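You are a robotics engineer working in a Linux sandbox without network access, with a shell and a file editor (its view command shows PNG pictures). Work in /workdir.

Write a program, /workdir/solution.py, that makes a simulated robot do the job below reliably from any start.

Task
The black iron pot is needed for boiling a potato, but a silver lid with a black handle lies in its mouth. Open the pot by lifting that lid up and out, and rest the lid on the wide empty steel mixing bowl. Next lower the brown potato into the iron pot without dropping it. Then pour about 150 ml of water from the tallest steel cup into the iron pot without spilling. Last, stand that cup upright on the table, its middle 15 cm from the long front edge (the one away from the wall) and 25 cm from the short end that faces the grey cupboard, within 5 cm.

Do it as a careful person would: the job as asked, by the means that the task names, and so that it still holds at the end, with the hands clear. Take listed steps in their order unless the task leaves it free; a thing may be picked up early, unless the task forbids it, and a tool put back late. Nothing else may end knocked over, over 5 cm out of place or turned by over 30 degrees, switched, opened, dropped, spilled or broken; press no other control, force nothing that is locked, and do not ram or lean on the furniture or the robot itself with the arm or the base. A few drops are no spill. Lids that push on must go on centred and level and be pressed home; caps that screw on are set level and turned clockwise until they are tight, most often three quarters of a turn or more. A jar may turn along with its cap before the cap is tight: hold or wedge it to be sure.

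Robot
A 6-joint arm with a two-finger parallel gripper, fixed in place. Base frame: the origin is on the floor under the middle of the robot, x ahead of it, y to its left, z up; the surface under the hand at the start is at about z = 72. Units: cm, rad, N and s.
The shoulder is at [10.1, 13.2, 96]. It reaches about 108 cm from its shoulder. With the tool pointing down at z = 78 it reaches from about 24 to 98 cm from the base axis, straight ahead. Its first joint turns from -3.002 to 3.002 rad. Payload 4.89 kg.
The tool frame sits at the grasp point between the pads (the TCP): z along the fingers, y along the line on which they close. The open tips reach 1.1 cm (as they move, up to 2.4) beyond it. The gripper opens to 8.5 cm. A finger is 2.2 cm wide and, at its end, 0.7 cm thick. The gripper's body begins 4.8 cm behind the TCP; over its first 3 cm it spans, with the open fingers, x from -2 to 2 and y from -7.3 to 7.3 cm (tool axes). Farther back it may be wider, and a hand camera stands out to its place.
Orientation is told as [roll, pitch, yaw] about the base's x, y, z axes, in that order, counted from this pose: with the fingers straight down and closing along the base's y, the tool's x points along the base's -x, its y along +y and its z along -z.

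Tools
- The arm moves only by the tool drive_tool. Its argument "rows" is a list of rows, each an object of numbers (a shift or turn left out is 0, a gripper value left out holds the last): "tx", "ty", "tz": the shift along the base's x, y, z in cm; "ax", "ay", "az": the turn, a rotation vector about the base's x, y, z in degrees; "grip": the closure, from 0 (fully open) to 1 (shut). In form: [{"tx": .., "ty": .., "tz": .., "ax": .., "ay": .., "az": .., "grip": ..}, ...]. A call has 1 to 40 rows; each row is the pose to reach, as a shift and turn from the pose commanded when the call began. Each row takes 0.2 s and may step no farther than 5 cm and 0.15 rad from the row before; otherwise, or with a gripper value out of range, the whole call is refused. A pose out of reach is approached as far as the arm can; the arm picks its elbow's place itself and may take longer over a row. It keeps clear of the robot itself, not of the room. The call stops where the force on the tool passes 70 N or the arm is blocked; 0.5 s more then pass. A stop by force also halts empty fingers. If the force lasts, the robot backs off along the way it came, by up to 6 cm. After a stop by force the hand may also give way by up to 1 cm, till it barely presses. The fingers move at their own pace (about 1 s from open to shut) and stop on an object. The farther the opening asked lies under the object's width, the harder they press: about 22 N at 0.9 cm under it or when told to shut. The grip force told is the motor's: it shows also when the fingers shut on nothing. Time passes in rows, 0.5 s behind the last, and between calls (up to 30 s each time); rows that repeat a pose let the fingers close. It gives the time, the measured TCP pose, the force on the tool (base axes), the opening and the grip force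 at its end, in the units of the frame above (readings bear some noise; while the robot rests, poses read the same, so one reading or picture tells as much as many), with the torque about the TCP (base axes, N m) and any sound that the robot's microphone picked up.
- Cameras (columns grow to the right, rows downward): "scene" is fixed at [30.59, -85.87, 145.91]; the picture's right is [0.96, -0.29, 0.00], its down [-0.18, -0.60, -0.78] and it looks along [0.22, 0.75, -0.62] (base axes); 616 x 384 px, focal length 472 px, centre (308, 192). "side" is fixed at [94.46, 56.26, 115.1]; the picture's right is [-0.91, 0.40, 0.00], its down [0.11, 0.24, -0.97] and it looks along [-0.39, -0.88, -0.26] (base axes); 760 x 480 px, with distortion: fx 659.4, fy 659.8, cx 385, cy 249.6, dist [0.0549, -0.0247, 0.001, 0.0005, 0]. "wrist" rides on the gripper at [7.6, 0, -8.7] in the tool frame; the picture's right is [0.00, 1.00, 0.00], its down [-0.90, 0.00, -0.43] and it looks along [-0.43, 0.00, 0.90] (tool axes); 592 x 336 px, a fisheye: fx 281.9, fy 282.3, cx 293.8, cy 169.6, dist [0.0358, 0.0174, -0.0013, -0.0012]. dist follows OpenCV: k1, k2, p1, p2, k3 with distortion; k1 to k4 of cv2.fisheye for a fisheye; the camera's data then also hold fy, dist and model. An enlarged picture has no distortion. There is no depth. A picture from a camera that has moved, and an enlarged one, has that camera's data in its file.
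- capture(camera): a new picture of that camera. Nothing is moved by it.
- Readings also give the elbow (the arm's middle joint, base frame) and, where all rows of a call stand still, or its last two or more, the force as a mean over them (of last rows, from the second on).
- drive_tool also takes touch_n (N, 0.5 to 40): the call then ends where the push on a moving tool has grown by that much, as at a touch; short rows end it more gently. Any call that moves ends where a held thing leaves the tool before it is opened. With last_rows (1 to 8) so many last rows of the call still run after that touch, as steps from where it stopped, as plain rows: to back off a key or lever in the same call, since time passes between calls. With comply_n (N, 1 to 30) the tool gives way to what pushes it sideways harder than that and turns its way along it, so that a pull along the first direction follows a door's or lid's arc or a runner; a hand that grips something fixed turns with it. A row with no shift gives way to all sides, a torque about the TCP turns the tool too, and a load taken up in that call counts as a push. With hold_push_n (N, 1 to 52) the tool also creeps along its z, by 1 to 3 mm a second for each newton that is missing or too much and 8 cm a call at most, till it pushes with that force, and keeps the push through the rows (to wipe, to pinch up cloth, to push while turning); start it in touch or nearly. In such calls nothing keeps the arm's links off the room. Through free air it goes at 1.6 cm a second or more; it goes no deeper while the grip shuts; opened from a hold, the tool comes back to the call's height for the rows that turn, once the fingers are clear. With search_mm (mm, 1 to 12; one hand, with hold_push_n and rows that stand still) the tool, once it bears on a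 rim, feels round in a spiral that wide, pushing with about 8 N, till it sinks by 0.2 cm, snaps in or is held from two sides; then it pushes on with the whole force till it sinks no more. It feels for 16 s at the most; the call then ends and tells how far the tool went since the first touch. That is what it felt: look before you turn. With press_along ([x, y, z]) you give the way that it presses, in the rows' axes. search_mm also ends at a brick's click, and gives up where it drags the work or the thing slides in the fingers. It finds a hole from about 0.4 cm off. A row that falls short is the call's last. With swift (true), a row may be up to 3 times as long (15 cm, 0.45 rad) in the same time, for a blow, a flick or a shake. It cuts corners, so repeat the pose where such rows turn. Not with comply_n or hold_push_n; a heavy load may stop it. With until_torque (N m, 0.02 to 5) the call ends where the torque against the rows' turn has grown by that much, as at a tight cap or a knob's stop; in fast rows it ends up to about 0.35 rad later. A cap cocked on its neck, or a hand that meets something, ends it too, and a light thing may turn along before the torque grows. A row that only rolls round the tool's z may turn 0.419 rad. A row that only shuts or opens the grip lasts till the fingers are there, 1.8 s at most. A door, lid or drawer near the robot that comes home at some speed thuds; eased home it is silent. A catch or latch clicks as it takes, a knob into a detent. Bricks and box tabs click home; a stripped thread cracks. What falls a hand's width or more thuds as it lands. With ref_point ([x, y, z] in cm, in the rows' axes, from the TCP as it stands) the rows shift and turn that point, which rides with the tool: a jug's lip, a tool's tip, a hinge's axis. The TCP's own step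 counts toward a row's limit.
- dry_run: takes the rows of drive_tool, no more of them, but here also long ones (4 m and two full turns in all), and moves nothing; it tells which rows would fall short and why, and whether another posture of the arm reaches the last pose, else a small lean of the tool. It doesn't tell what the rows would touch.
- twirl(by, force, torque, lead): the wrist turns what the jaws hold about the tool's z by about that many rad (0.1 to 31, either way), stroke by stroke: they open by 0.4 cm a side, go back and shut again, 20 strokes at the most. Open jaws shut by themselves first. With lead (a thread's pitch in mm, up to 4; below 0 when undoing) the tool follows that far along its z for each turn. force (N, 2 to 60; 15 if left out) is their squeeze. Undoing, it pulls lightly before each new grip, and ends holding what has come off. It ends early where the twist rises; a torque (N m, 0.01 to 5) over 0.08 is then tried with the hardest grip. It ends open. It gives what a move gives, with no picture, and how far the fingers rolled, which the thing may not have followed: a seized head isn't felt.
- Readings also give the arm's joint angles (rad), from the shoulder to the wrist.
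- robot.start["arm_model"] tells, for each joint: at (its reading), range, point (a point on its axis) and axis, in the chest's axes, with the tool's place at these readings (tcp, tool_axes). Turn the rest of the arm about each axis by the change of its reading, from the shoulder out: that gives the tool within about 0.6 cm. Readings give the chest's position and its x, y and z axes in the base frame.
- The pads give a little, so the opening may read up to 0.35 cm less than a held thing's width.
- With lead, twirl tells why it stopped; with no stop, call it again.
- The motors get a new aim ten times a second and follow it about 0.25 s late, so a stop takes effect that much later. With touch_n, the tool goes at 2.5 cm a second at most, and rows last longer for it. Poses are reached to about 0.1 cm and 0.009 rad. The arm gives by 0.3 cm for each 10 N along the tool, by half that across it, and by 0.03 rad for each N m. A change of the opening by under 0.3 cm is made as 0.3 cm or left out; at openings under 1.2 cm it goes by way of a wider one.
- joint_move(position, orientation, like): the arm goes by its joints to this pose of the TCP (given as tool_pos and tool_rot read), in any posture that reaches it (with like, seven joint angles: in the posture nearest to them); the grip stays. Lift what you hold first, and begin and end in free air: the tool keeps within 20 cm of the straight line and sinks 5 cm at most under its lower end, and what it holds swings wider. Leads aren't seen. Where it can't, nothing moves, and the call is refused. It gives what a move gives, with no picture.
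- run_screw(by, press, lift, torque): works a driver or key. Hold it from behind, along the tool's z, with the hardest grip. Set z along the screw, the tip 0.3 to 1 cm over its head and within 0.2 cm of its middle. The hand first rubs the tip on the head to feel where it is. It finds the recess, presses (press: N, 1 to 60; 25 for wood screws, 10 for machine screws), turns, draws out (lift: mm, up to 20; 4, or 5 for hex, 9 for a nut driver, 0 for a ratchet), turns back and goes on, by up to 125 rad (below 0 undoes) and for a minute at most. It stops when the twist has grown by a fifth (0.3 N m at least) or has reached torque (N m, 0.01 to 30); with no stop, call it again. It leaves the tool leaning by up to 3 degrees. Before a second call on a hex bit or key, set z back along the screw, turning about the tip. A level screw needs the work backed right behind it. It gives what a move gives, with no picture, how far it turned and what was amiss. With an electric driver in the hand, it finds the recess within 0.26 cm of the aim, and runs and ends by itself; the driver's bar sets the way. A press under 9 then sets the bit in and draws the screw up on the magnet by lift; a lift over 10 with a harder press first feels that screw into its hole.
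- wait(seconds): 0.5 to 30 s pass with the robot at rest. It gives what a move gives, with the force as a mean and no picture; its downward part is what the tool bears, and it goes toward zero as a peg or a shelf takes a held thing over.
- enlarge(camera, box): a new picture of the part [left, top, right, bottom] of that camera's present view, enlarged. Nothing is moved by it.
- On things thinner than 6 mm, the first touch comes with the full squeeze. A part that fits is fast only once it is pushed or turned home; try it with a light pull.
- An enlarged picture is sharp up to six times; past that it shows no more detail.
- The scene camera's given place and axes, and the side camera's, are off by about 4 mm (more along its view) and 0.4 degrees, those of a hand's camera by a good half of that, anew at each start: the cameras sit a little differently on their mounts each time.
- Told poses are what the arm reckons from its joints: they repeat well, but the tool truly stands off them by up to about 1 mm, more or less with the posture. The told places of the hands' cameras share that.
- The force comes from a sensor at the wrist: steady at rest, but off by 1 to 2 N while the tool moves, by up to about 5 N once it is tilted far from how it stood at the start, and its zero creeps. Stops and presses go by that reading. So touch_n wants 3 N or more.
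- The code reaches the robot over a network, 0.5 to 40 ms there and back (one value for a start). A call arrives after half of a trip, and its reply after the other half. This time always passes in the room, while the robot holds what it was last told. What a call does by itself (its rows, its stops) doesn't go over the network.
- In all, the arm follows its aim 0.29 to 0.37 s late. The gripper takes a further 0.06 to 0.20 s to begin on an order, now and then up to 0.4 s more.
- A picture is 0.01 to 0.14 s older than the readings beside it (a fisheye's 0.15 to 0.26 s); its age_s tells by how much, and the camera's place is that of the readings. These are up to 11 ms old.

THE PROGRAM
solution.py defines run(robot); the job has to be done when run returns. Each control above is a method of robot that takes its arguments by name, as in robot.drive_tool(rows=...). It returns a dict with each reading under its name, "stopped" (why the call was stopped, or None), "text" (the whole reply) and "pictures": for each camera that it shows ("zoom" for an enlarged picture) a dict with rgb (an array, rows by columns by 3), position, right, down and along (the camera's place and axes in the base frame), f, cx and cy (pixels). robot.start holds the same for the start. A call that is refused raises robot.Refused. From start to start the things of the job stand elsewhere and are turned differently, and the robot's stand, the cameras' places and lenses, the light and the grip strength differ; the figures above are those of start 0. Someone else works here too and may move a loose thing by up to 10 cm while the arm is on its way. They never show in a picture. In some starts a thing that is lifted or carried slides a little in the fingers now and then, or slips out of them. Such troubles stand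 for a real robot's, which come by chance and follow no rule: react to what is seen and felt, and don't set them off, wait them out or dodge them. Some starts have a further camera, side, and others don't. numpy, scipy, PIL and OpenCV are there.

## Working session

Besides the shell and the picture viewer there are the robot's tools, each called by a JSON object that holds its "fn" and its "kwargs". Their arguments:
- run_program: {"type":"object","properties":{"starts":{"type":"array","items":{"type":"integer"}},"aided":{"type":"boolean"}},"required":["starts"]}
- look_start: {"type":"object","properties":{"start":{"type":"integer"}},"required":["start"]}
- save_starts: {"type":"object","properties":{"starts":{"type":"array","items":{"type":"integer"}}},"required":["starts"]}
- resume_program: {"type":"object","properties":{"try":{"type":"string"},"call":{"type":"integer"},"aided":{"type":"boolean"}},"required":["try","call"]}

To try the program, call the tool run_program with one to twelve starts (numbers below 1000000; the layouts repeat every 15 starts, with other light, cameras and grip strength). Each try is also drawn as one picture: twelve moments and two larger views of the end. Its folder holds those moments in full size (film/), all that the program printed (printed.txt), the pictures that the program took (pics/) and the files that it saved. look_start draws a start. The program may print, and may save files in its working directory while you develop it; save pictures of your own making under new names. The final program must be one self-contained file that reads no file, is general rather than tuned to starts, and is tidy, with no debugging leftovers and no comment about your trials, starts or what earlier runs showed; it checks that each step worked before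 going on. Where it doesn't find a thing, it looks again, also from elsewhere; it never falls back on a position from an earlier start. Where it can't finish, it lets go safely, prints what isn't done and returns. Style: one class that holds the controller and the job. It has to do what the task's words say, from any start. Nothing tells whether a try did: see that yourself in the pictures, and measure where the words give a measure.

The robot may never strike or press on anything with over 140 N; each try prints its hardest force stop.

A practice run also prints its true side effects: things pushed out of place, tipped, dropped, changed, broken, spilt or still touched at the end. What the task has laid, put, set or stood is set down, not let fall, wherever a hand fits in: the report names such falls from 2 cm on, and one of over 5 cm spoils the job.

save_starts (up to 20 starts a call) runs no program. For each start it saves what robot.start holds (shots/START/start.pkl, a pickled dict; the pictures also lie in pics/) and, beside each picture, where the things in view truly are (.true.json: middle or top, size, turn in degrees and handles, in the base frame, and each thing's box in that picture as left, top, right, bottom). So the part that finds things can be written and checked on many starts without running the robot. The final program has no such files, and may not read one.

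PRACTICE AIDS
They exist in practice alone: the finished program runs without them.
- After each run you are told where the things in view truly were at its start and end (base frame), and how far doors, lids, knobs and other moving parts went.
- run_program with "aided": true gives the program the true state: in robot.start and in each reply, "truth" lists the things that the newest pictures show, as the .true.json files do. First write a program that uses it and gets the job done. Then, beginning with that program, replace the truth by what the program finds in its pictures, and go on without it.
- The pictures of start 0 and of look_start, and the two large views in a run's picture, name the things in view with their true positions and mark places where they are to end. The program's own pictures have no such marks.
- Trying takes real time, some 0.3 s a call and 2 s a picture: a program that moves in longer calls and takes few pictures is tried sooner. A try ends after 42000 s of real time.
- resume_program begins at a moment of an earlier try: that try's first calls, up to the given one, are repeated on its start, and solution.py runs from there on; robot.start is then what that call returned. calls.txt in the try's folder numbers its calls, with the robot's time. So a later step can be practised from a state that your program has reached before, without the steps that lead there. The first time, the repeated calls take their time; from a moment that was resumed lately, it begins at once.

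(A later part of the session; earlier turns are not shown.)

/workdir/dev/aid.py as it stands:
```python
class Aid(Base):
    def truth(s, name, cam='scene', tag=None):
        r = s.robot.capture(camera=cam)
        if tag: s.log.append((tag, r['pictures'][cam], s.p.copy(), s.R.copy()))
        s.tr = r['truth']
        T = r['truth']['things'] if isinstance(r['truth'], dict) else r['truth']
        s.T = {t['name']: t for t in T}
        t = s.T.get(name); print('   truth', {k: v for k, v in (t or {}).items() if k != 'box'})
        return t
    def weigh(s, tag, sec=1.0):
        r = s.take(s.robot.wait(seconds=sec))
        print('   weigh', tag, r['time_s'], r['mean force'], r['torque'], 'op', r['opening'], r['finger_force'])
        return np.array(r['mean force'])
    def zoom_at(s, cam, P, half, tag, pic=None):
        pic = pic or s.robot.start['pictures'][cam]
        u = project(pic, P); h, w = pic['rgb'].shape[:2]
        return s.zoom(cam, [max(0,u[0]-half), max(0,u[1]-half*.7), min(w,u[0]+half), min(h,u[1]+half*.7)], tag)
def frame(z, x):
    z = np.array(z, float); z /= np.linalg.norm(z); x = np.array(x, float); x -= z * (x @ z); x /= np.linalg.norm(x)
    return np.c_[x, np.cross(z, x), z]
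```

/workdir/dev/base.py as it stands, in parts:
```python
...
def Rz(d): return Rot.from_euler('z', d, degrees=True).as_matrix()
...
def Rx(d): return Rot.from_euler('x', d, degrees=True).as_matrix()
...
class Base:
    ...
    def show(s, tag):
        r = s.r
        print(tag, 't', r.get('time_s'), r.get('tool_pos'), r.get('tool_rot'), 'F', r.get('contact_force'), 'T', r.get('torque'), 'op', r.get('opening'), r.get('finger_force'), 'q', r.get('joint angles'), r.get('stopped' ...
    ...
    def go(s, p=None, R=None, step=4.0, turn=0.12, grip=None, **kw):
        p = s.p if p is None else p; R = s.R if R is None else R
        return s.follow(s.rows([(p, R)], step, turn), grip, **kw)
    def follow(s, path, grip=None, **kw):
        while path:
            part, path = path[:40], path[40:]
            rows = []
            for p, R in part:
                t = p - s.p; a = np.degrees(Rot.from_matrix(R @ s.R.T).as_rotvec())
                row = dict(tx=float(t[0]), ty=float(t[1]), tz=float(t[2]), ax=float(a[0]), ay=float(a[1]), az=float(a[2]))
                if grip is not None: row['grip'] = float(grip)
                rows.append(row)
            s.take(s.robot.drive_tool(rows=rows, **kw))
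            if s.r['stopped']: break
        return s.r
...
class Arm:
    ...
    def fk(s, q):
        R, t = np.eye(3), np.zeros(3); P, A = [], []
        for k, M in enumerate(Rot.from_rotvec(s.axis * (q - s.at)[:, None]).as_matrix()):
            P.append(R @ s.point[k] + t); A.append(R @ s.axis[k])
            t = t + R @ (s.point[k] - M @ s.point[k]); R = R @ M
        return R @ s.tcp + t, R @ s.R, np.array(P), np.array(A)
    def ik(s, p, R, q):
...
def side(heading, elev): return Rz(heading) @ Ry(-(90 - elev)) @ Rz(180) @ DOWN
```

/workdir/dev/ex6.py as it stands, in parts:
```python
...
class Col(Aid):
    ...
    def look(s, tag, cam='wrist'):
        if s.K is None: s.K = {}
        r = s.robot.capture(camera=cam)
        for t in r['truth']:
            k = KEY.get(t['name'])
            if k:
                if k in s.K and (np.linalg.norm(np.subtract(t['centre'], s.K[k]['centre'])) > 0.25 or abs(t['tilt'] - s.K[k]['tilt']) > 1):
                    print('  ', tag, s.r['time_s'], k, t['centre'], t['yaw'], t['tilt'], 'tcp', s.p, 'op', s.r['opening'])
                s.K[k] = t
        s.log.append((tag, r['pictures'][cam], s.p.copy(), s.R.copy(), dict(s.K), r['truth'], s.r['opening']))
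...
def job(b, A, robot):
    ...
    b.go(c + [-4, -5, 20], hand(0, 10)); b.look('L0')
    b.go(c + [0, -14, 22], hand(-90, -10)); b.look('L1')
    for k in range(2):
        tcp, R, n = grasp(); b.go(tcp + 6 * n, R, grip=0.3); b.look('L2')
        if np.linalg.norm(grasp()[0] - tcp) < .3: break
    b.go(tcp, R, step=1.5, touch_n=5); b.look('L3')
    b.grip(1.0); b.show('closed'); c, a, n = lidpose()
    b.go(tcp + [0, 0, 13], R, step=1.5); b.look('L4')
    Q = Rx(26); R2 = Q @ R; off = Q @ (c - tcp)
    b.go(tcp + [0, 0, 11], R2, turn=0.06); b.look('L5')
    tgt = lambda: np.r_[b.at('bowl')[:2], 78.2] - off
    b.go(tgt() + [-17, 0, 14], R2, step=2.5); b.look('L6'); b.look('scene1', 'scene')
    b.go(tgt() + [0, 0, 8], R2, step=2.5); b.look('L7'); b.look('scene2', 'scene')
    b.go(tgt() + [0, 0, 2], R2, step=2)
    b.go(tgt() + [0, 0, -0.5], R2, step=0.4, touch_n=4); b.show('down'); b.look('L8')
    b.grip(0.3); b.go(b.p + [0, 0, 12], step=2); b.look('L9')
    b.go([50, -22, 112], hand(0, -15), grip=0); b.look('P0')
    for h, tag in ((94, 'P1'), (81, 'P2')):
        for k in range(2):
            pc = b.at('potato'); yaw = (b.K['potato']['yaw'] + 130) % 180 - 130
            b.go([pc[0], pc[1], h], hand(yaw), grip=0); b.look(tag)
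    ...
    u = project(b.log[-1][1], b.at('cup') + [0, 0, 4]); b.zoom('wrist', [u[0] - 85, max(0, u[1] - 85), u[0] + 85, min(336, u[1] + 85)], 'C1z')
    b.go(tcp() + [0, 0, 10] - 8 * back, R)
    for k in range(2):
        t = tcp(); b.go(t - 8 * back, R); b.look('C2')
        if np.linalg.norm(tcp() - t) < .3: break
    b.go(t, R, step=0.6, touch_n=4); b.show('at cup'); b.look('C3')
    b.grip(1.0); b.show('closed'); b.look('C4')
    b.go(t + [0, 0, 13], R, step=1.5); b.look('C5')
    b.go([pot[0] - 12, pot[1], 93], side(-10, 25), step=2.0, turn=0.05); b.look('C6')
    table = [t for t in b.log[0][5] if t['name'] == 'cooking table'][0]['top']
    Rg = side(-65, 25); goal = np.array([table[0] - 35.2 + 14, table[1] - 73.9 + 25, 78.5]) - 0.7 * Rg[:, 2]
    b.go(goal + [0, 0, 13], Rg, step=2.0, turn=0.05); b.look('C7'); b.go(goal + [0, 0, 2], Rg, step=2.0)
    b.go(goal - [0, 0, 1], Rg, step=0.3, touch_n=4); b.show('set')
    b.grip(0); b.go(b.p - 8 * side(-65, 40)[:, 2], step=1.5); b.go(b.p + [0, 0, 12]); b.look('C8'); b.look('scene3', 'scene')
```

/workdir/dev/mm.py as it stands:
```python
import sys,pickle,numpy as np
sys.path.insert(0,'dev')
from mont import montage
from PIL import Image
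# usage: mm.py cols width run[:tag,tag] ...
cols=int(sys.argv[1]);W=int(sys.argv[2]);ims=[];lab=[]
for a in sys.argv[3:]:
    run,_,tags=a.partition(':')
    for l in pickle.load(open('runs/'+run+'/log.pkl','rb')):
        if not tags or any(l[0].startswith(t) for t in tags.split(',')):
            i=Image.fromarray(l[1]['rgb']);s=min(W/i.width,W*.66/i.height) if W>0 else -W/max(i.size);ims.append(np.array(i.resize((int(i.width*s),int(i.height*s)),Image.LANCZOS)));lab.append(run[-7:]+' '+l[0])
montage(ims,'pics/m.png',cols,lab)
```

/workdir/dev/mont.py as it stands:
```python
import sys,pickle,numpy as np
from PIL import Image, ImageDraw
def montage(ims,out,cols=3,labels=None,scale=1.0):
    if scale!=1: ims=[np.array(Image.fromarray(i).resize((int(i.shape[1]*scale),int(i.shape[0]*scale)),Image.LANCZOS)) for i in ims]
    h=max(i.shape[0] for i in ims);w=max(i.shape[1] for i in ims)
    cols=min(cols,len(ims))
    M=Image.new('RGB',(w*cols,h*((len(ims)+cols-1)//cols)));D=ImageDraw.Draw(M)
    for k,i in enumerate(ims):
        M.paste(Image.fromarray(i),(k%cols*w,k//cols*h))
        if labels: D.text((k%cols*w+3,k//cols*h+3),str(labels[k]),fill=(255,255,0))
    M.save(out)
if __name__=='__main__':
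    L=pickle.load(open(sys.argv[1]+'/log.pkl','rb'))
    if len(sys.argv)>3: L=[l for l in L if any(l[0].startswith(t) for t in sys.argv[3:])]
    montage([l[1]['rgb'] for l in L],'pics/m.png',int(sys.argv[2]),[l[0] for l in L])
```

```bash
cd /workdir && cat dev/ex5.py; for i in 1 2 3 4 5 6 7; do echo == $i; grep -v "^closed\|^at cup" runs/007_start$i/printed.txt | cut -c1-170; done
```

```text
def run(robot):
    b = Aid(robot); A = Arm(robot.start)
    lid = b.truth('small cooker lid'); T0 = dict(b.T); bowl = T0['steel mixing bowl']; pot = np.array(T0['black iron pot']['centre'])
    t = np.radians(25); a = np.array([0, -np.cos(t), np.sin(t)]); n = np.array([0, np.sin(t), np.cos(t)])
    c = np.array(lid['centre']) - 5.35 * a - 2.2 * n
    g = c + 12.7 * a + 1.3 * n
    gm = np.radians(24)
    R = frame(-np.cos(gm) * a - np.sin(gm) * n, n)
    tcp = g - R[:, 2] * 1.0
    b.go([62, -18, 104], hand(-90))
    b.go(tcp + 7 * n, R, grip=0.4)
    b.go(tcp, R, step=1.5, touch_n=5); b.show('at')
    b.grip(1.0); b.show('closed')
    b.go(tcp + [0, 0, 13], R, step=1.5); b.show('lift')
    Q = Rz(-15) @ Rx(26); R2 = Q @ R; off = Q @ (c - tcp)
    b.go(tcp + [0, 0, 10], R2, turn=0.06)
    tgt = np.array([bowl['centre'][0], bowl['centre'][1], 78.2]) - off
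    b.go(tgt + [0, 0, 10], R2, step=2.5); b.go(tgt + [0, 0, 2], R2, step=2)
    b.go(tgt + [0, 0, -0.5], R2, step=0.4, touch_n=4); b.show('down')
    b.grip(0.4); b.go(b.p + [0, 0, 12], step=2); b.show('back')
    po = T0['potato']; pc = np.array(po['centre']); yaw = (po['yaw'] + 120) % 180 - 120
    b.go([pc[0], pc[1], 95], hand(yaw), grip=0); b.snap('wrist', 'potato')
    b.go([pc[0], pc[1], 80], hand(yaw)); b.snap('wrist', 'potato'); b.weigh('empty')
    b.go([pc[0], pc[1], 74.6], hand(yaw), step=1.5, touch_n=6); b.show('at potato')
    b.grip(1.0); b.show('closed')
    b.go([pc[0], pc[1], 80], hand(yaw), step=1.5); b.weigh('potato'); b.truth('potato')
    b.go([pc[0], pc[1], 92], hand(yaw))
    b.go([pot[0], pot[1], 92], hand(-90)); b.snap('wrist', 'overpot')
    b.go([pot[0], pot[1], 78], hand(-90), step=2.5)
    b.go([pot[0], pot[1], 74], hand(-90), step=0.4, touch_n=4); b.show('potato down'); b.truth('potato', 'wrist', 'down')
    b.grip(0.05); b.go([pot[0], pot[1], 98], hand(-90)); b.truth('potato', 'wrist', 'after')
    cup = np.array(T0['steel water cup']['centre'])
    b.go([50, -25, 108], hand(-20, 20), grip=0); b.show('before flip')
    R = side(-22, 25); z = R[:, 2]
    cross = np.array([cup[0], cup[1], 78.5]); tcp = cross - 0.7 * z
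    p = np.array([70, -22, 104.]); q = A.ik(p, R, [-.6, .5, 1.6, 0, -1.57, 0]); print(q)
    r = b.take(robot.joint_move(position=p.tolist(), orientation=rpy(R), like=A.seven(q))); print(r['text'])
    back = side(-22, 40)[:, 2]
    b.go(tcp - 8 * back + [0, 0, 8], R); b.snap('wrist', 'cup_high')
    b.go(tcp - 8 * back, R); b.snap('wrist', 'cup_pre'); b.weigh('pre')
    b.go(tcp, R, step=0.6, touch_n=4); b.show('at cup'); print(tcp); b.snap('wrist', 'cup_at'); b.weigh('at')
    b.grip(1.0); b.show('closed'); b.weigh('closed'); b.truth('steel water cup')
    b.zoom_at('scene', cross, 50, 'cupgrasp'); b.zoom_at('side', cross, 80, 'cupgrasp')
    b.go(tcp + [0, 0, 3], R, step=0.6); b.weigh('lifted'); b.truth('steel water cup', 'wrist', 'cup_held')
    b.go(tcp + [0, 0, 13], R, step=1.5)
    h, beta = -22, 48; d = Rz(h + beta) @ [1, 0, 0]
    def pose(th):
        T = Rz(h + beta) @ Ry(th) @ Rz(-h - beta)
        lip = np.array([pot[0], pot[1], np.interp(th, [0, 30, 50, 75], [95, 93, 89.5, 86])]) - 1.0 * d
        Rr = T @ R
        return lip - T @ (4.3 * d + [0, 0, 4.7]) - 0.7 * Rr[:, 2], Rr
    b.go(*pose(0), step=1.5); b.weigh('upright', 2); b.truth('steel water cup', 'wrist', 'cup_0')
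    b.follow([pose(t) for t in np.arange(2, 41, 2)]); b.weigh('40', 2); b.truth('steel water cup', 'wrist', 'cup_40')
    th = 40
    for t2 in (48, 52, 56, 60, 64, 68):
        b.follow([pose(t) for t in np.arange(th + 1, t2 + .1, 1)]); th = t2; print(b.r['text'].split('chest axes')[1])
        b.snap('wrist', 'cup_%d' % th)
        b.weigh(th); b.weigh(th); b.weigh(th, 2); b.truth('steel water cup')
        if th in (60, 68): b.zoom_at('side', b.p, 110, 'pour')
    b.follow([pose(t) for t in np.arange(66, 39, -2)]); b.weigh('40', 2)
    b.follow([pose(t) for t in np.arange(38, -1, -2)]); b.weigh('upright', 2); b.truth('steel water cup', 'wrist', 'cup_0')
    Rg = side(-60, 25); goal = np.array([38.3, -35.5, 78.5]) - 0.7 * Rg[:, 2]
    b.go(goal + [0, 0, 13], Rg, step=2.0, turn=0.05); b.go(goal + [0, 0, 2], Rg, step=2.0)
    b.go(goal - [0, 0, 1], Rg, step=0.3, touch_n=4); b.show('set'); print(goal); b.truth('steel water cup')
    b.grip(0); b.go(b.p - 8 * side(-60, 40)[:, 2], step=1.5); b.go(b.p + [0, 0, 12]); b.truth('steel water cup', 'wrist', 'end')
    print(b.tr)
    b.save()
== 1
   L4 27.6 lid [65.9, -11.1, 93.5] -90.0 25 tcp [ 65.82 -18.81  96.48] op 2.79
   L5 29.9 lid [66.0, -10.6, 95.1] -90.0 1 tcp [ 65.9  -18.78  94.45] op 2.79
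   L6 33.5 lid [41.3, -38.6, 94.3] -90.0 1 tcp [ 41.36 -46.8   93.61] op 2.79
   L7 35.8 lid [58.6, -38.4, 88.2] -90.0 0 tcp [ 58.57 -46.64  87.66] op 2.79
down t 39.2 [58.55, -46.84, 79.77] [-0.003, 1.176, -1.571] F [1.6, -0.2, -3.4] T [-0.25, -0.03, 0.3] op 2.79 22.3 q [-1.075, 1.513, 0.0, 0.066, 0.45, 1.119, 0.204] stoppe
   L8 39.2 lid [58.5, -38.6, 80.5] -90.0 1 tcp [ 58.55 -46.84  79.77] op 2.79
   P4 56.3 potato [40.7, -13.4, 90.1] -167.0 0 tcp [ 40.68 -13.32  90.05] op 6.53
   P5 60.0 potato [65.9, -6.6, 92.1] 90.0 0 tcp [65.88 -6.59 92.  ] op 6.53
potato down t 64.3 [65.82, -6.55, 74.95] [0.0, 0.003, -1.574] F [-0.3, 0.0, 1.5] T [0.03, -0.02, 0.02] op 6.53 21.7 q [-0.335, 0.628, 0.0, 1.864, 2.492, 1.567, 1.241] sto
   P6 67.5 potato [65.9, -6.6, 75.0] 90.0 0 tcp [ 65.7   -6.41 100.01] op 8.16
   C5 88.0 cup [86.0, -31.1, 90.6] -90.0 0 tcp [ 85.44 -30.78  91.8 ] op 7.57
   C6 92.6 cup [54.4, -6.6, 91.8] -77.0 0 tcp [53.74 -6.46 93.01] op 7.57
   C7 97.2 cup [37.3, -35.6, 90.7] -133.0 0 tcp [ 37.05 -35.    91.84] op 7.57
set t 101.4 [37.0, -34.98, 78.83] [0.003, 1.134, 2.009] F [0.0, 2.4, -4.0] T [-0.22, -0.06, -0.12] op 7.57 21.2 q [-1.136, 0.374, 0.0, 2.468, 0.836, -1.571, -0.002] stopp
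   C8 105.5 cup [37.3, -35.6, 77.6] -133.0 0 tcp [ 34.42 -29.31  95.9 ] op 8.52
== 2
   L4 28.0 lid [65.8, -16.1, 93.4] -90.0 25 tcp [ 65.81 -23.84  96.48] op 2.79
   L5 30.3 lid [65.9, -15.5, 95.1] -90.0 1 tcp [ 65.85 -23.77  94.37] op 2.79
   L6 35.1 lid [42.0, -45.5, 94.4] -90.0 1 tcp [ 41.97 -53.79  93.69] op 2.79
   L7 36.2 lid [45.6, -45.4, 93.1] -90.0 1 tcp [ 45.51 -53.64  92.44] op 2.79
Traceback (most recent call last):
  File "solution.py", line 158, in run
    try: job(b, A, robot)
         ~~~^^^^^^^^^^^^^
  File "solution.py", line 189, in job
    b.go(tgt() + [0, 0, -0.5], R2, step=0.4, touch_n=4); b.show('down'); b.look('L8')
    ~~~~^^^^^^^^^^^^^^^^^^^^^^^^^^^^^^^^^^^^^^^^^^^^^^^
  File "solution.py", line 37, in go
    return s.follow(s.rows([(p, R)], step, turn), grip, **kw)
           ~~~~~~~~^^^^^^^^^^^^^^^^^^^^^^^^^^^^^^^^^^^^^^^^^^
  File "solution.py", line 47, in follow
    s.take(s.robot.drive_tool(rows=rows, **kw))
           ~~~~~~~~~~~~~~~~~~^^^^^^^^^^^^^^^^^
Refused: row 1 steps farther than a row can; nothing moved
== 3
   L4 26.5 lid [65.8, -11.1, 93.2] -90.0 26 tcp [ 65.84 -18.78  96.41] op 2.81
   L5 28.7 lid [65.8, -10.5, 95.2] -90.0 1 tcp [ 65.83 -18.85  94.5 ] op 2.81
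   L6 32.8 lid [37.8, -39.3, 94.3] -90.0 0 tcp [ 37.86 -47.66  93.63] op 2.81
   L7 35.9 lid [54.9, -39.5, 88.4] -90.0 1 tcp [ 54.87 -47.86  87.71] op 2.81
down t 39.4 [54.88, -47.75, 79.84] [0.011, 1.166, -1.559] F [0.5, 0.3, -5.2] T [0.06, -0.06, 0.02] op 2.81 43.2 q [-1.119, 1.349, 0.0, 0.401, 0.623, 1.159, 0.183] stopped
   L8 39.4 lid [54.8, -39.4, 80.5] -90.0 0 tcp [ 54.88 -47.75  79.84] op 2.81
   P4 58.3 potato [35.3, -1.9, 90.0] -41.0 0 tcp [35.37 -1.99 90.  ] op 6.56
   P5 60.6 potato [65.8, -6.4, 91.9] -90.0 1 tcp [65.81 -6.51 91.86] op 6.56
potato down t 65.1 [65.78, -6.49, 75.01] [0.002, -0.004, -1.569] F [0.5, 0.9, 1.1] T [-0.07, 0.08, 0.01] op 6.56 41.7 q [-0.332, 0.627, 0.0, 1.868, 2.498, 1.574, 1.237] s
   P6 68.3 potato [65.8, -6.4, 75.0] -90.0 0 tcp [ 65.82  -6.49 100.03] op 8.12
   C5 88.8 cup [86.0, -31.0, 90.7] -91.0 1 tcp [ 85.42 -30.78  91.81] op 7.56
   C6 93.4 cup [54.4, -6.6, 91.8] -79.0 0 tcp [53.84 -6.5  93.03] op 7.56
   C7 98.0 cup [37.2, -35.5, 90.6] -134.0 0 tcp [ 36.98 -34.96  91.82] op 7.56
set t 102.2 [37.0, -34.94, 78.81] [-0.007, 1.134, 2.004] F [3.5, 0.9, 2.5] T [0.37, 0.47, -0.48] op 7.56 41.9 q [-1.141, 0.372, 0.0, 2.471, 0.836, -1.56, -0.002] stopped 
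   C8 106.2 cup [37.2, -35.5, 77.6] -134.0 0 tcp [ 34.43 -29.34  95.95] op 8.53
== 4
   L4 26.4 lid [65.8, -11.3, 93.5] -90.0 26 tcp [ 65.76 -18.87  96.52] op 2.79
   L5 28.7 lid [65.9, -10.6, 95.0] -90.0 1 tcp [ 65.93 -18.8   94.41] op 2.79
   L6 32.4 lid [40.2, -37.2, 94.3] -90.0 1 tcp [ 40.21 -45.31  93.65] op 2.79
   L7 35.6 lid [57.3, -37.3, 88.3] -90.0 1 tcp [ 57.32 -45.42  87.71] op 2.79
down t 39.1 [57.3, -45.29, 79.84] [0.0, 1.169, -1.573] F [-0.5, -1.2, -2.8] T [-0.29, 0.02, -0.04] op 2.79 21.9 q [-1.08, 1.316, 0.0, 0.471, 0.665, 1.121, 0.206] stopped 
   L8 39.1 lid [57.3, -37.1, 80.5] -90.0 1 tcp [ 57.3  -45.29  79.84] op 2.79
   P4 59.7 potato [26.4, -26.8, 90.0] 78.0 0 tcp [ 26.39 -26.77  89.95] op 6.51
   P5 62.9 potato [65.8, -6.6, 92.1] 91.0 1 tcp [65.83 -6.53 92.07] op 6.51
potato down t 67.3 [65.83, -6.5, 74.98] [-0.002, -0.005, -1.576] F [-0.5, -0.1, 0.7] T [0.1, -0.08, 0.02] op 6.51 21.6 q [-0.33, 0.628, 0.0, 1.862, 2.491, 1.576, 1.244] s
   P6 70.5 potato [65.8, -6.5, 75.0] 90.0 0 tcp [ 65.75  -6.47 100.04] op 8.17
   C5 91.1 cup [86.0, -31.0, 90.5] -90.0 0 tcp [ 85.39 -30.8   91.72] op 7.56
   C6 95.8 cup [54.5, -6.6, 91.8] -79.0 0 tcp [53.82 -6.46 93.06] op 7.56
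   C7 100.5 cup [37.3, -35.5, 90.6] -133.0 0 tcp [ 36.99 -34.9   91.83] op 7.56
set t 104.7 [37.05, -34.96, 78.88] [0.009, 1.134, 2.011] F [-0.7, 0.8, -4.9] T [-0.2, -0.01, 0.03] op 7.56 21.7 q [-1.131, 0.372, 0.0, 2.466, 0.833, -1.58, 0.0] stopped i
   C8 109.2 cup [37.3, -35.6, 77.6] -134.0 0 tcp [ 34.38 -29.32  96.04] op 8.48
== 5
   L4 27.1 lid [65.9, -11.1, 93.4] -90.0 26 tcp [ 65.85 -18.78  96.44] op 2.81
   L5 29.7 lid [65.8, -10.7, 95.2] -90.0 1 tcp [ 65.83 -18.87  94.49] op 2.81
   L6 34.0 lid [34.1, -41.3, 94.3] -90.0 1 tcp [ 34.02 -49.45  93.66] op 2.81
   L7 36.3 lid [51.2, -41.2, 88.3] -90.0 1 tcp [ 51.14 -49.42  87.64] op 2.81
down t 39.6 [51.1, -49.37, 79.86] [0.002, 1.171, -1.567] F [-1.9, -3.4, 1.2] T [-0.5, -0.16, -0.2] op 2.81 40.4 q [-1.168, 1.316, 0.0, 0.468, 0.644, 1.203, 0.162] stopped
   L8 39.6 lid [51.1, -41.2, 80.5] -90.0 1 tcp [ 51.1  -49.37  79.86] op 2.81
   P4 58.1 potato [28.4, -30.3, 90.1] -139.0 0 tcp [ 28.29 -30.25  90.02] op 6.51
   P5 62.8 potato [65.9, -6.5, 92.0] 90.0 0 tcp [65.83 -6.51 91.95] op 6.51
potato down t 67.5 [65.77, -6.53, 75.01] [-0.003, 0.002, -1.574] F [0.3, -0.2, -0.1] T [0.04, 0.0, 0.02] op 6.51 38.7 q [-0.333, 0.627, 0.0, 1.864, 2.487, 1.571, 1.241] s
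   P6 70.8 potato [65.8, -6.5, 75.0] 90.0 0 tcp [ 65.77  -6.43 100.04] op 8.12
   C5 91.7 cup [86.2, -31.0, 90.6] -90.0 0 tcp [ 85.44 -30.79  91.75] op 7.57
   C6 96.4 cup [54.6, -6.6, 91.9] -78.0 1 tcp [53.86 -6.46 93.02] op 7.57
   C7 101.1 cup [37.4, -35.6, 90.7] -132.0 0 tcp [ 37.01 -34.98  91.86] op 7.57
set t 105.3 [37.08, -34.96, 78.74] [0.005, 1.134, 2.011] F [0.7, 0.7, -1.9] T [0.14, 0.2, -0.09] op 7.57 38.5 q [-1.133, 0.375, 0.0, 2.468, 0.836, -1.574, -0.002] stopped
   C8 109.5 cup [37.4, -35.6, 77.6] -133.0 0 tcp [ 34.4  -29.33  95.85] op 8.51
== 6
   L4 26.3 lid [60.8, -6.2, 93.2] -90.0 26 tcp [ 60.79 -13.82  96.49] op 2.8
   L5 28.6 lid [60.9, -5.6, 94.9] -90.0 0 tcp [ 60.88 -13.83  94.36] op 2.8
   L6 32.6 lid [32.6, -35.8, 94.2] -90.0 0 tcp [ 32.65 -44.    93.71] op 2.8
   L7 34.9 lid [49.7, -35.8, 88.1] -90.0 0 tcp [ 49.72 -44.05  87.65] op 2.8
down t 38.2 [49.69, -44.01, 79.98] [0.0, 1.171, -1.569] F [1.4, 0.4, -0.2] T [-0.68, 0.16, 0.12] op 2.8 35.0 q [-1.157, 1.122, 0.0, 0.867, 0.85, 1.194, 0.168] stopped in 
   L8 38.2 lid [49.6, -35.8, 80.5] -90.0 0 tcp [ 49.69 -44.01  79.98] op 2.8
   P4 56.4 potato [28.1, -27.9, 89.9] -50.0 0 tcp [ 28.07 -27.97  89.95] op 6.52
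   P5 59.3 potato [60.9, -1.5, 92.0] -91.0 0 tcp [60.88 -1.48 92.  ] op 6.52
potato down t 63.8 [60.8, -1.49, 75.0] [-0.002, 0.004, -1.577] F [0.3, -1.3, 0.2] T [0.14, 0.08, 0.01] op 6.52 34.4 q [-0.276, 0.548, 0.0, 2.026, 2.571, 1.569, 1.302] sto
   P6 66.9 potato [60.8, -1.5, 75.0] -91.0 0 tcp [ 60.76  -1.48 100.03] op 8.12
   C5 87.2 cup [81.0, -26.0, 90.6] -91.0 1 tcp [ 80.38 -25.76  91.77] op 7.56
   C6 91.9 cup [49.4, -1.6, 91.8] -79.0 0 tcp [48.81 -1.53 93.01] op 7.56
   C7 94.0 cup [44.1, -10.7, 91.5] -96.0 0 tcp [ 43.54 -10.36  92.63] op 7.56
Traceback (most recent call last):
  File "solution.py", line 158, in run
    try: job(b, A, robot)
         ~~~^^^^^^^^^^^^^
  File "solution.py", line 224, in job
    b.go(goal - [0, 0, 1], Rg, step=0.3, touch_n=4); b.show('set')
    ~~~~^^^^^^^^^^^^^^^^^^^^^^^^^^^^^^^^^^^^^^^^^^^
  File "solution.py", line 37, in go
    return s.follow(s.rows([(p, R)], step, turn), grip, **kw)
           ~~~~~~~~^^^^^^^^^^^^^^^^^^^^^^^^^^^^^^^^^^^^^^^^^^
  File "solution.py", line 47, in follow
    s.take(s.robot.drive_tool(rows=rows, **kw))
           ~~~~~~~~~~~~~~~~~~^^^^^^^^^^^^^^^^^
Refused: row 1 steps farther than a row can; nothing moved
== 7
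   L4 25.7 lid [65.8, -6.2, 93.2] -90.0 26 tcp [ 65.77 -13.78  96.44] op 2.81
   L5 27.9 lid [65.9, -5.6, 95.0] -90.0 0 tcp [ 65.9  -13.91  94.42] op 2.81
   L6 31.6 lid [43.2, -33.9, 94.2] -90.0 0 tcp [ 43.13 -42.17  93.67] op 2.81
   L7 33.9 lid [60.2, -33.9, 88.1] -90.0 0 tcp [ 60.24 -42.21  87.62] op 2.81
down t 37.1 [60.2, -42.22, 79.91] [0.003, 1.174, -1.566] F [-0.4, 1.7, -1.8] T [-0.26, 0.0, 0.1] op 2.81 29.6 q [-1.031, 1.292, 0.0, 0.525, 0.698, 1.079, 0.223] stopped i
   L8 37.1 lid [60.2, -34.0, 80.5] -90.0 0 tcp [ 60.2  -42.22  79.91] op 2.81
   P4 55.0 potato [40.7, -4.9, 90.1] 172.0 1 tcp [40.71 -4.88 90.04] op 6.53
   P5 58.1 potato [65.8, -1.6, 92.0] 90.0 0 tcp [65.84 -1.54 91.96] op 6.53
potato down t 62.4 [65.89, -1.47, 74.96] [-0.007, 0.002, -1.571] F [0.0, 0.1, 0.9] T [0.0, 0.04, 0.01] op 6.53 28.5 q [-0.25, 0.625, 0.0, 1.868, 2.487, 1.571, 1.321] stop
   P6 65.7 potato [65.8, -1.5, 75.0] 90.0 0 tcp [ 65.72  -1.47 100.  ] op 8.13
   C5 86.2 cup [86.0, -25.9, 90.6] -90.0 0 tcp [ 85.4  -25.76  91.82] op 7.57
   C6 90.9 cup [54.5, -1.6, 91.8] -77.0 0 tcp [53.81 -1.49 92.97] op 7.57
   C7 95.5 cup [37.4, -30.4, 90.6] -132.0 0 tcp [ 37.04 -29.86  91.8 ] op 7.57
set t 99.8 [37.04, -29.95, 78.84] [-0.007, 1.134, 1.997] F [0.6, 0.0, -2.8] T [0.16, 0.01, -0.04] op 7.57 28.6 q [-1.023, 0.342, 0.0, 2.543, 0.873, -1.676, 0.052] stopped
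   C8 103.7 cup [37.3, -30.5, 77.6] -133.0 0 tcp [ 34.49 -24.36  84.37] op 8.48
```

```bash
cd /workdir && python3 dev/mm.py 4 480 007_start0
```

```text
(no output)
```

View /workdir/pics/m.png

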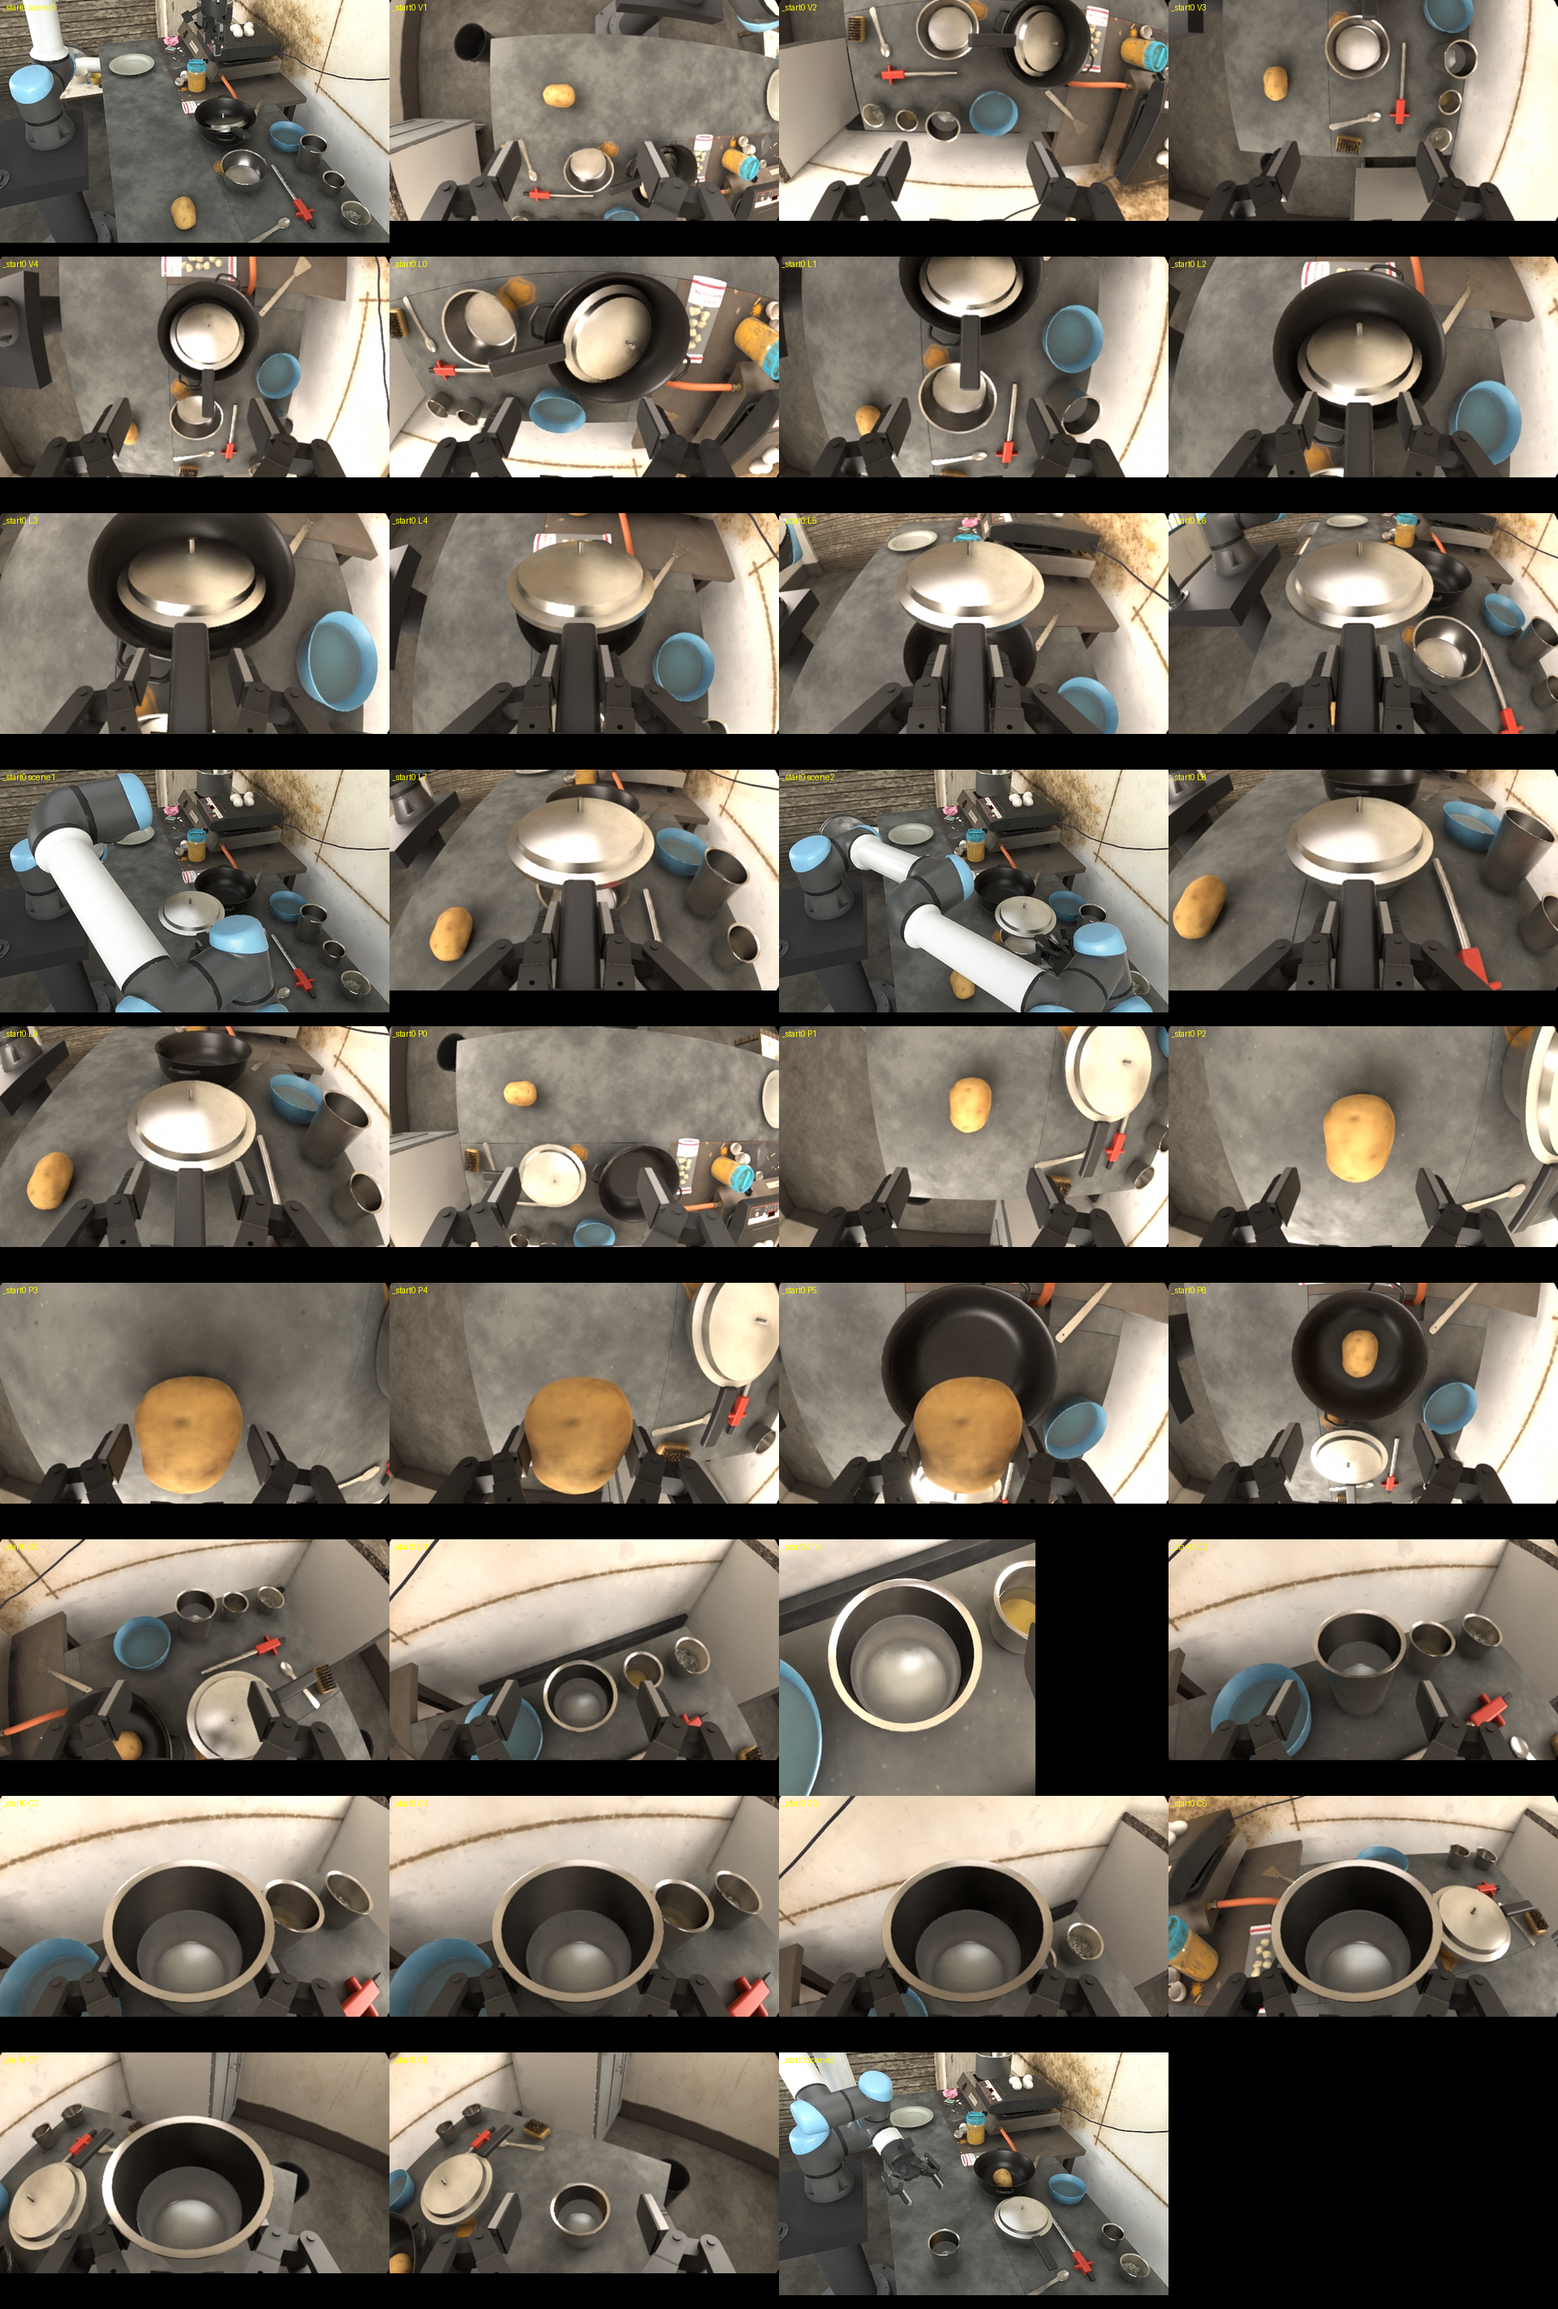

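```bash
cd /workdir && cat > dev/t2.py <<'EOF'
exec(open('dev/base.py').read()); exec(open('dev/aid.py').read())
np.set_printoptions(precision=2,suppress=True,linewidth=160)
for st in (0,6):
    S=pickle.load(open(f'shots/{st}/start.pkl','rb'));A=Arm(S);print(A.range.T, A.point)
S=pickle.load(open('shots/0/start.pkl','rb'));A=Arm(S)
print('lid')
for b in [(50,-24),(50,-40),(68,-40),(68,-24),(76,-44),(42,-30),(60,-50)]:
  for h in (45,60,75):
    R=side(h,24);d=Rz(h)@[1,0,0];tcp=np.r_[b,79.9]-13.6*d
    q=A.ik(tcp,R,[-1,1.2,.6,.7,1.1,.2]);print(b,h,q, None if q is None else A.fk(q)[2][3:5].ravel())
print('cup')
for g in [(33,-30),(38,-35),(43,-40),(33,-40),(43,-30),(30,-28)]:
  for h in (-50,-65,-80,-95):
    R=side(h,25)
    q=A.ik(np.r_[g,78.8],R,[-1.1,.37,2.47,.84,-1.57,0]);print(g,h,q, None if q is None else A.fk(q)[2][3:5].ravel())
EOF
python3 dev/t2.py; grep -n "fell short\|short" runs/007_start6/calls.txt | head; tail -12 runs/007_start6/calls.txt
```

```text
[[-2.97 -1.66  0.03 -1.15 -2.97 -3.05]
 [ 2.97  1.95  2.86  4.76  2.97  3.05]] [[  6.     0.    95.99]
 [ 10.14  13.16  95.99]
 [ 10.85  -0.79 138.21]
 [ 47.51 -12.32 130.46]
 [ 51.32  -0.21 130.46]
 [ 60.85  -3.2  120.45]]
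[[-2.97 -1.66  0.03 -1.15 -2.97 -3.05]
 [ 2.97  1.95  2.86  4.76  2.97  3.05]] [[  5.98  -0.01  96.01]
 [ 16.17   9.3   96.01]
 [  7.69  -0.85 138.47]
 [ 34.11 -29.8  138.11]
 [ 43.5  -21.24 138.11]
 [ 50.23 -28.62 128.11]]
lid
(50, -24) 45 [-1.46  0.6   1.97  1.62  0.78  0.47] [ 11.51 -44.85  97.89  24.13 -43.5   97.89]
(50, -24) 60 [-1.35  0.73  1.69  1.39  0.9   0.36] [ 18.6  -52.66  98.28  30.99 -49.86  98.28]
(50, -24) 75 [-1.23  0.85  1.42  1.2   1.03  0.27] [ 27.21 -58.23  98.53  39.18 -54.02  98.53]
(50, -40) 45 [-1.49  0.84  1.46  1.34  0.8   0.45] [ 11.64 -60.63  97.97  24.29 -59.6   97.97]
(50, -40) 60 [-1.4   1.01  1.11  1.07  0.94  0.33] [ 18.77 -68.19  98.38  31.27 -65.98  98.38]
(50, -40) 75 [-1.3   1.19  0.72  0.82  1.09  0.24] [ 27.29 -73.48  98.61  39.52 -70.06  98.61]
(68, -40) 45 [-1.24  0.97  1.24  1.43  0.61  0.7 ] [ 28.42 -62.66  96.74  40.42 -58.51  96.74]
(68, -40) 60 [-1.18  1.21  0.71  0.98  0.76  0.49] [ 36.15 -70.36  97.79  47.86 -65.47  97.79]
(68, -40) 75 None None
(68, -24) 45 [-1.15  0.74  1.76  1.82  0.55  0.82] [ 27.97 -47.32  95.98  39.56 -42.13  95.98]
(68, -24) 60 [-1.09  0.89  1.39  1.4   0.69  0.57] [ 35.92 -55.18  97.4   47.15 -49.26  97.4 ]
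(68, -24) 75 [-1.01  1.07  0.98  1.06  0.83  0.41] [ 45.09 -60.63  98.1   55.82 -53.85  98.1 ]
(76, -44) 45 [-1.16  1.14  0.9   1.35  0.55  0.8 ] [ 36.03 -67.24  96.08  47.67 -62.17  96.08]
(76, -44) 60 None None
(76, -44) 75 None None
(42, -30) 45 [-1.62  0.66  1.84  1.47  0.91  0.35] [  4.32 -49.49  98.3   17.   -50.1   98.3 ]
(42, -30) 60 [-1.49  0.78  1.58  1.28  1.03  0.27] [ 11.11 -57.14  98.53  23.76 -56.17  98.53]
(42, -30) 75 [-1.37  0.89  1.34  1.12  1.15  0.2 ] [ 19.43 -62.65  98.69  31.87 -60.13  98.69]
(60, -50) 45 [-1.37  1.11  0.92  1.14  0.71  0.55] [ 21.07 -71.61  97.53  33.52 -69.11  97.53]
(60, -50) 60 None None
(60, -50) 75 None None
cup
(33, -30) -50 [-1.61  0.32  2.7   0.89 -0.91 -0.37] [  5.99 -18.02  97.48  18.68 -18.52  97.48]
(33, -30) -65 [-1.23  0.3   2.66  0.95 -1.48 -0.04] [ 13.14 -18.3   98.08  25.13 -14.11  98.08]
(33, -30) -80 [-0.92  0.36  2.51  0.82 -2.    0.21] [ 21.88 -19.77  97.87  32.   -12.09  97.87]
(33, -30) -95 [-0.74  0.48  2.31  0.56 -2.38  0.51] [ 30.9  -21.65  96.94  39.43 -12.25  96.94]
(38, -35) -50 [-1.35  0.37  2.49  0.81 -1.14 -0.21] [ 12.56 -25.55  97.88  24.93 -22.72  97.88]
(38, -35) -65 [-1.1   0.38  2.44  0.82 -1.6   0.01] [ 19.33 -24.63  98.08  30.64 -18.87  98.08]
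(38, -35) -80 [-0.89  0.45  2.32  0.7  -2.03  0.23] [ 27.32 -25.06  97.84  37.17 -17.05  97.84]
(38, -35) -95 [-0.75  0.56  2.12  0.46 -2.37  0.5 ] [ 35.73 -26.57  96.98  44.35 -17.26  96.98]
(43, -40) -50 [-1.22  0.46  2.28  0.71 -1.26 -0.15] [ 18.54 -31.77  97.98  30.44 -27.35  97.98]
(43, -40) -65 [-1.03  0.48  2.24  0.7  -1.67  0.04] [ 25.03 -30.29  98.07  35.91 -23.75  98.07]
(43, -40) -80 [-0.87  0.54  2.11  0.59 -2.05  0.24] [ 32.59 -30.23  97.82  42.27 -22.02  97.82]
(43, -40) -95 [-0.75  0.65  1.92  0.35 -2.36  0.49] [ 40.61 -31.52  97.    49.3  -22.27  97.  ]
(33, -40) -50 [-1.59  0.41  2.44  0.72 -0.93 -0.36] [  6.11 -28.18  97.52  18.8  -28.45  97.52]
(33, -40) -65 [-1.37  0.38  2.46  0.82 -1.36 -0.1 ] [ 12.17 -26.86  98.04  24.61 -24.34  98.04]
(33, -40) -80 [-1.14  0.42  2.37  0.77 -1.8   0.11] [ 19.47 -27.63  98.03  31.   -22.34  98.03]
(33, -40) -95 [-0.96  0.5   2.22  0.6  -2.19  0.34] [ 27.43 -29.64  97.57  37.86 -22.4   97.57]
(43, -30) -50 [-1.05  0.37  2.47  0.83 -1.41 -0.08] [ 19.98 -23.19  98.06  31.02 -16.92  98.06]
(43, -30) -65 [-0.82  0.42  2.37  0.77 -1.85  0.14] [ 27.42 -21.99  98.    36.71 -13.34  98.  ]
(43, -30) -80 [-0.65  0.51  2.21  0.58 -2.23  0.37] [ 35.76 -21.74  97.46  43.44 -11.63  97.46]
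(43, -30) -95 [-0.55  0.64  1.99  0.25 -2.52  0.7 ] [ 44.43 -22.74  95.93  51.07 -11.92  95.93]
(30, -28) -50 [-1.96  0.4   2.81  0.85 -0.64 -0.68] [  1.47 -12.94  96.09  13.23 -17.74  96.09]
(30, -28) -65 [-1.43  0.26  2.79  1.03 -1.31 -0.13] [  8.8  -14.29  98.01  21.36 -12.45  98.01]
(30, -28) -80 [-0.99  0.32  2.63  0.9  -1.94  0.18] [ 18.04 -17.13  97.94  28.67 -10.18  97.94]
(30, -28) -95 [-0.76  0.43  2.42  0.64 -2.36  0.49] [ 27.51 -19.47  97.02  36.25 -10.27  97.02]
64 82.8 s drive_tool
65 82.8 s capture
66 84.8 s drive_tool
67 84.8 s capture
68 87.2 s drive_tool
69 87.2 s capture
70 91.9 s drive_tool
71 91.9 s capture
72 94.0 s drive_tool
73 94.0 s capture
74 94.9 s drive_tool
75 96.0 s drive_tool
```

```bash
cd /workdir && python3 - <<'EOF'
s=open('dev/ex6.py').read()
s=s.replace("Q = Rx(26); R2 = Q @ R; off = Q @ (c - tcp)\n    b.go(tcp + [0, 0, 11], R2, turn=0.06); b.look('L5')",
"Q = Rz(-38) @ Rx(26); R2 = Q @ R; off = Q @ (c - tcp)\n    b.go(c + [0, 0, 16.5] - off, R2, turn=0.06); b.look('L5')")
s=s.replace("b.go(tgt() + [-17, 0, 14], R2, step=2.5); b.look('L6'); b.look('scene1', 'scene')","b.go(tgt() + [-13.5, 10.5, 14], R2, step=2.5); b.look('L6')")
s=s.replace("b.look('L7'); b.look('scene2', 'scene')","b.look('L7')")
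s=s.replace("b.go([pot[0] - 12, pot[1], 93], side(-10, 25), step=2.0, turn=0.05); b.look('C6')","b.go([pot[0] - 4, pot[1] - 8, 93], side(-22, 25), step=2.0, turn=0.05); b.look('C6')\n    b.go([58, -25, 93], side(-55, 25), step=2.0, turn=0.05)")
s=s.replace("side(-65, 25)","side(-85, 25)").replace("side(-65, 40)","side(-85, 40)")
s=s.replace("if k in s.K and (","if k in s.K and tag not in ('L4','L5','L6','L7','L8','P4','P5','P6','C5','C6','C7','C8') and (")
s=s.replace("b.show('closed')","pass").replace("b.show('down')","pass").replace("b.show('potato down')","pass").replace("b.show('at cup')","pass").replace("b.show('set')","pass")
open('dev/ex7.py','w').write(s)
b=open('dev/base.py').read()
b=b.replace("if s.r['stopped']: break","if s.r['stopped'] or np.linalg.norm(s.p - part[-1][0]) > 1: break")
open('dev/base.py','w').write(b)
EOF
cat dev/base.py dev/aid.py dev/ex7.py > solution.py; grep -n "Rz(-38)\|13.5\|-85" dev/ex7.py | cut -c1-120
```

```text
45:    Q = Rz(-38) @ Rx(26); R2 = Q @ R; off = Q @ (c - tcp)
48:    b.go(tgt() + [-13.5, 10.5, 14], R2, step=2.5); b.look('L6')
85:    Rg = side(-85, 25); goal = np.array([table[0] - 35.2 + 14, table[1] - 73.9 + 25, 78.5]) - 0.7 * Rg[:, 2]
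88:    b.grip(0); b.go(b.p - 8 * side(-85, 40)[:, 2], step=1.5); b.go(b.p + [0, 0, 12]); b.look('C8'); b.look('scene3', 
```

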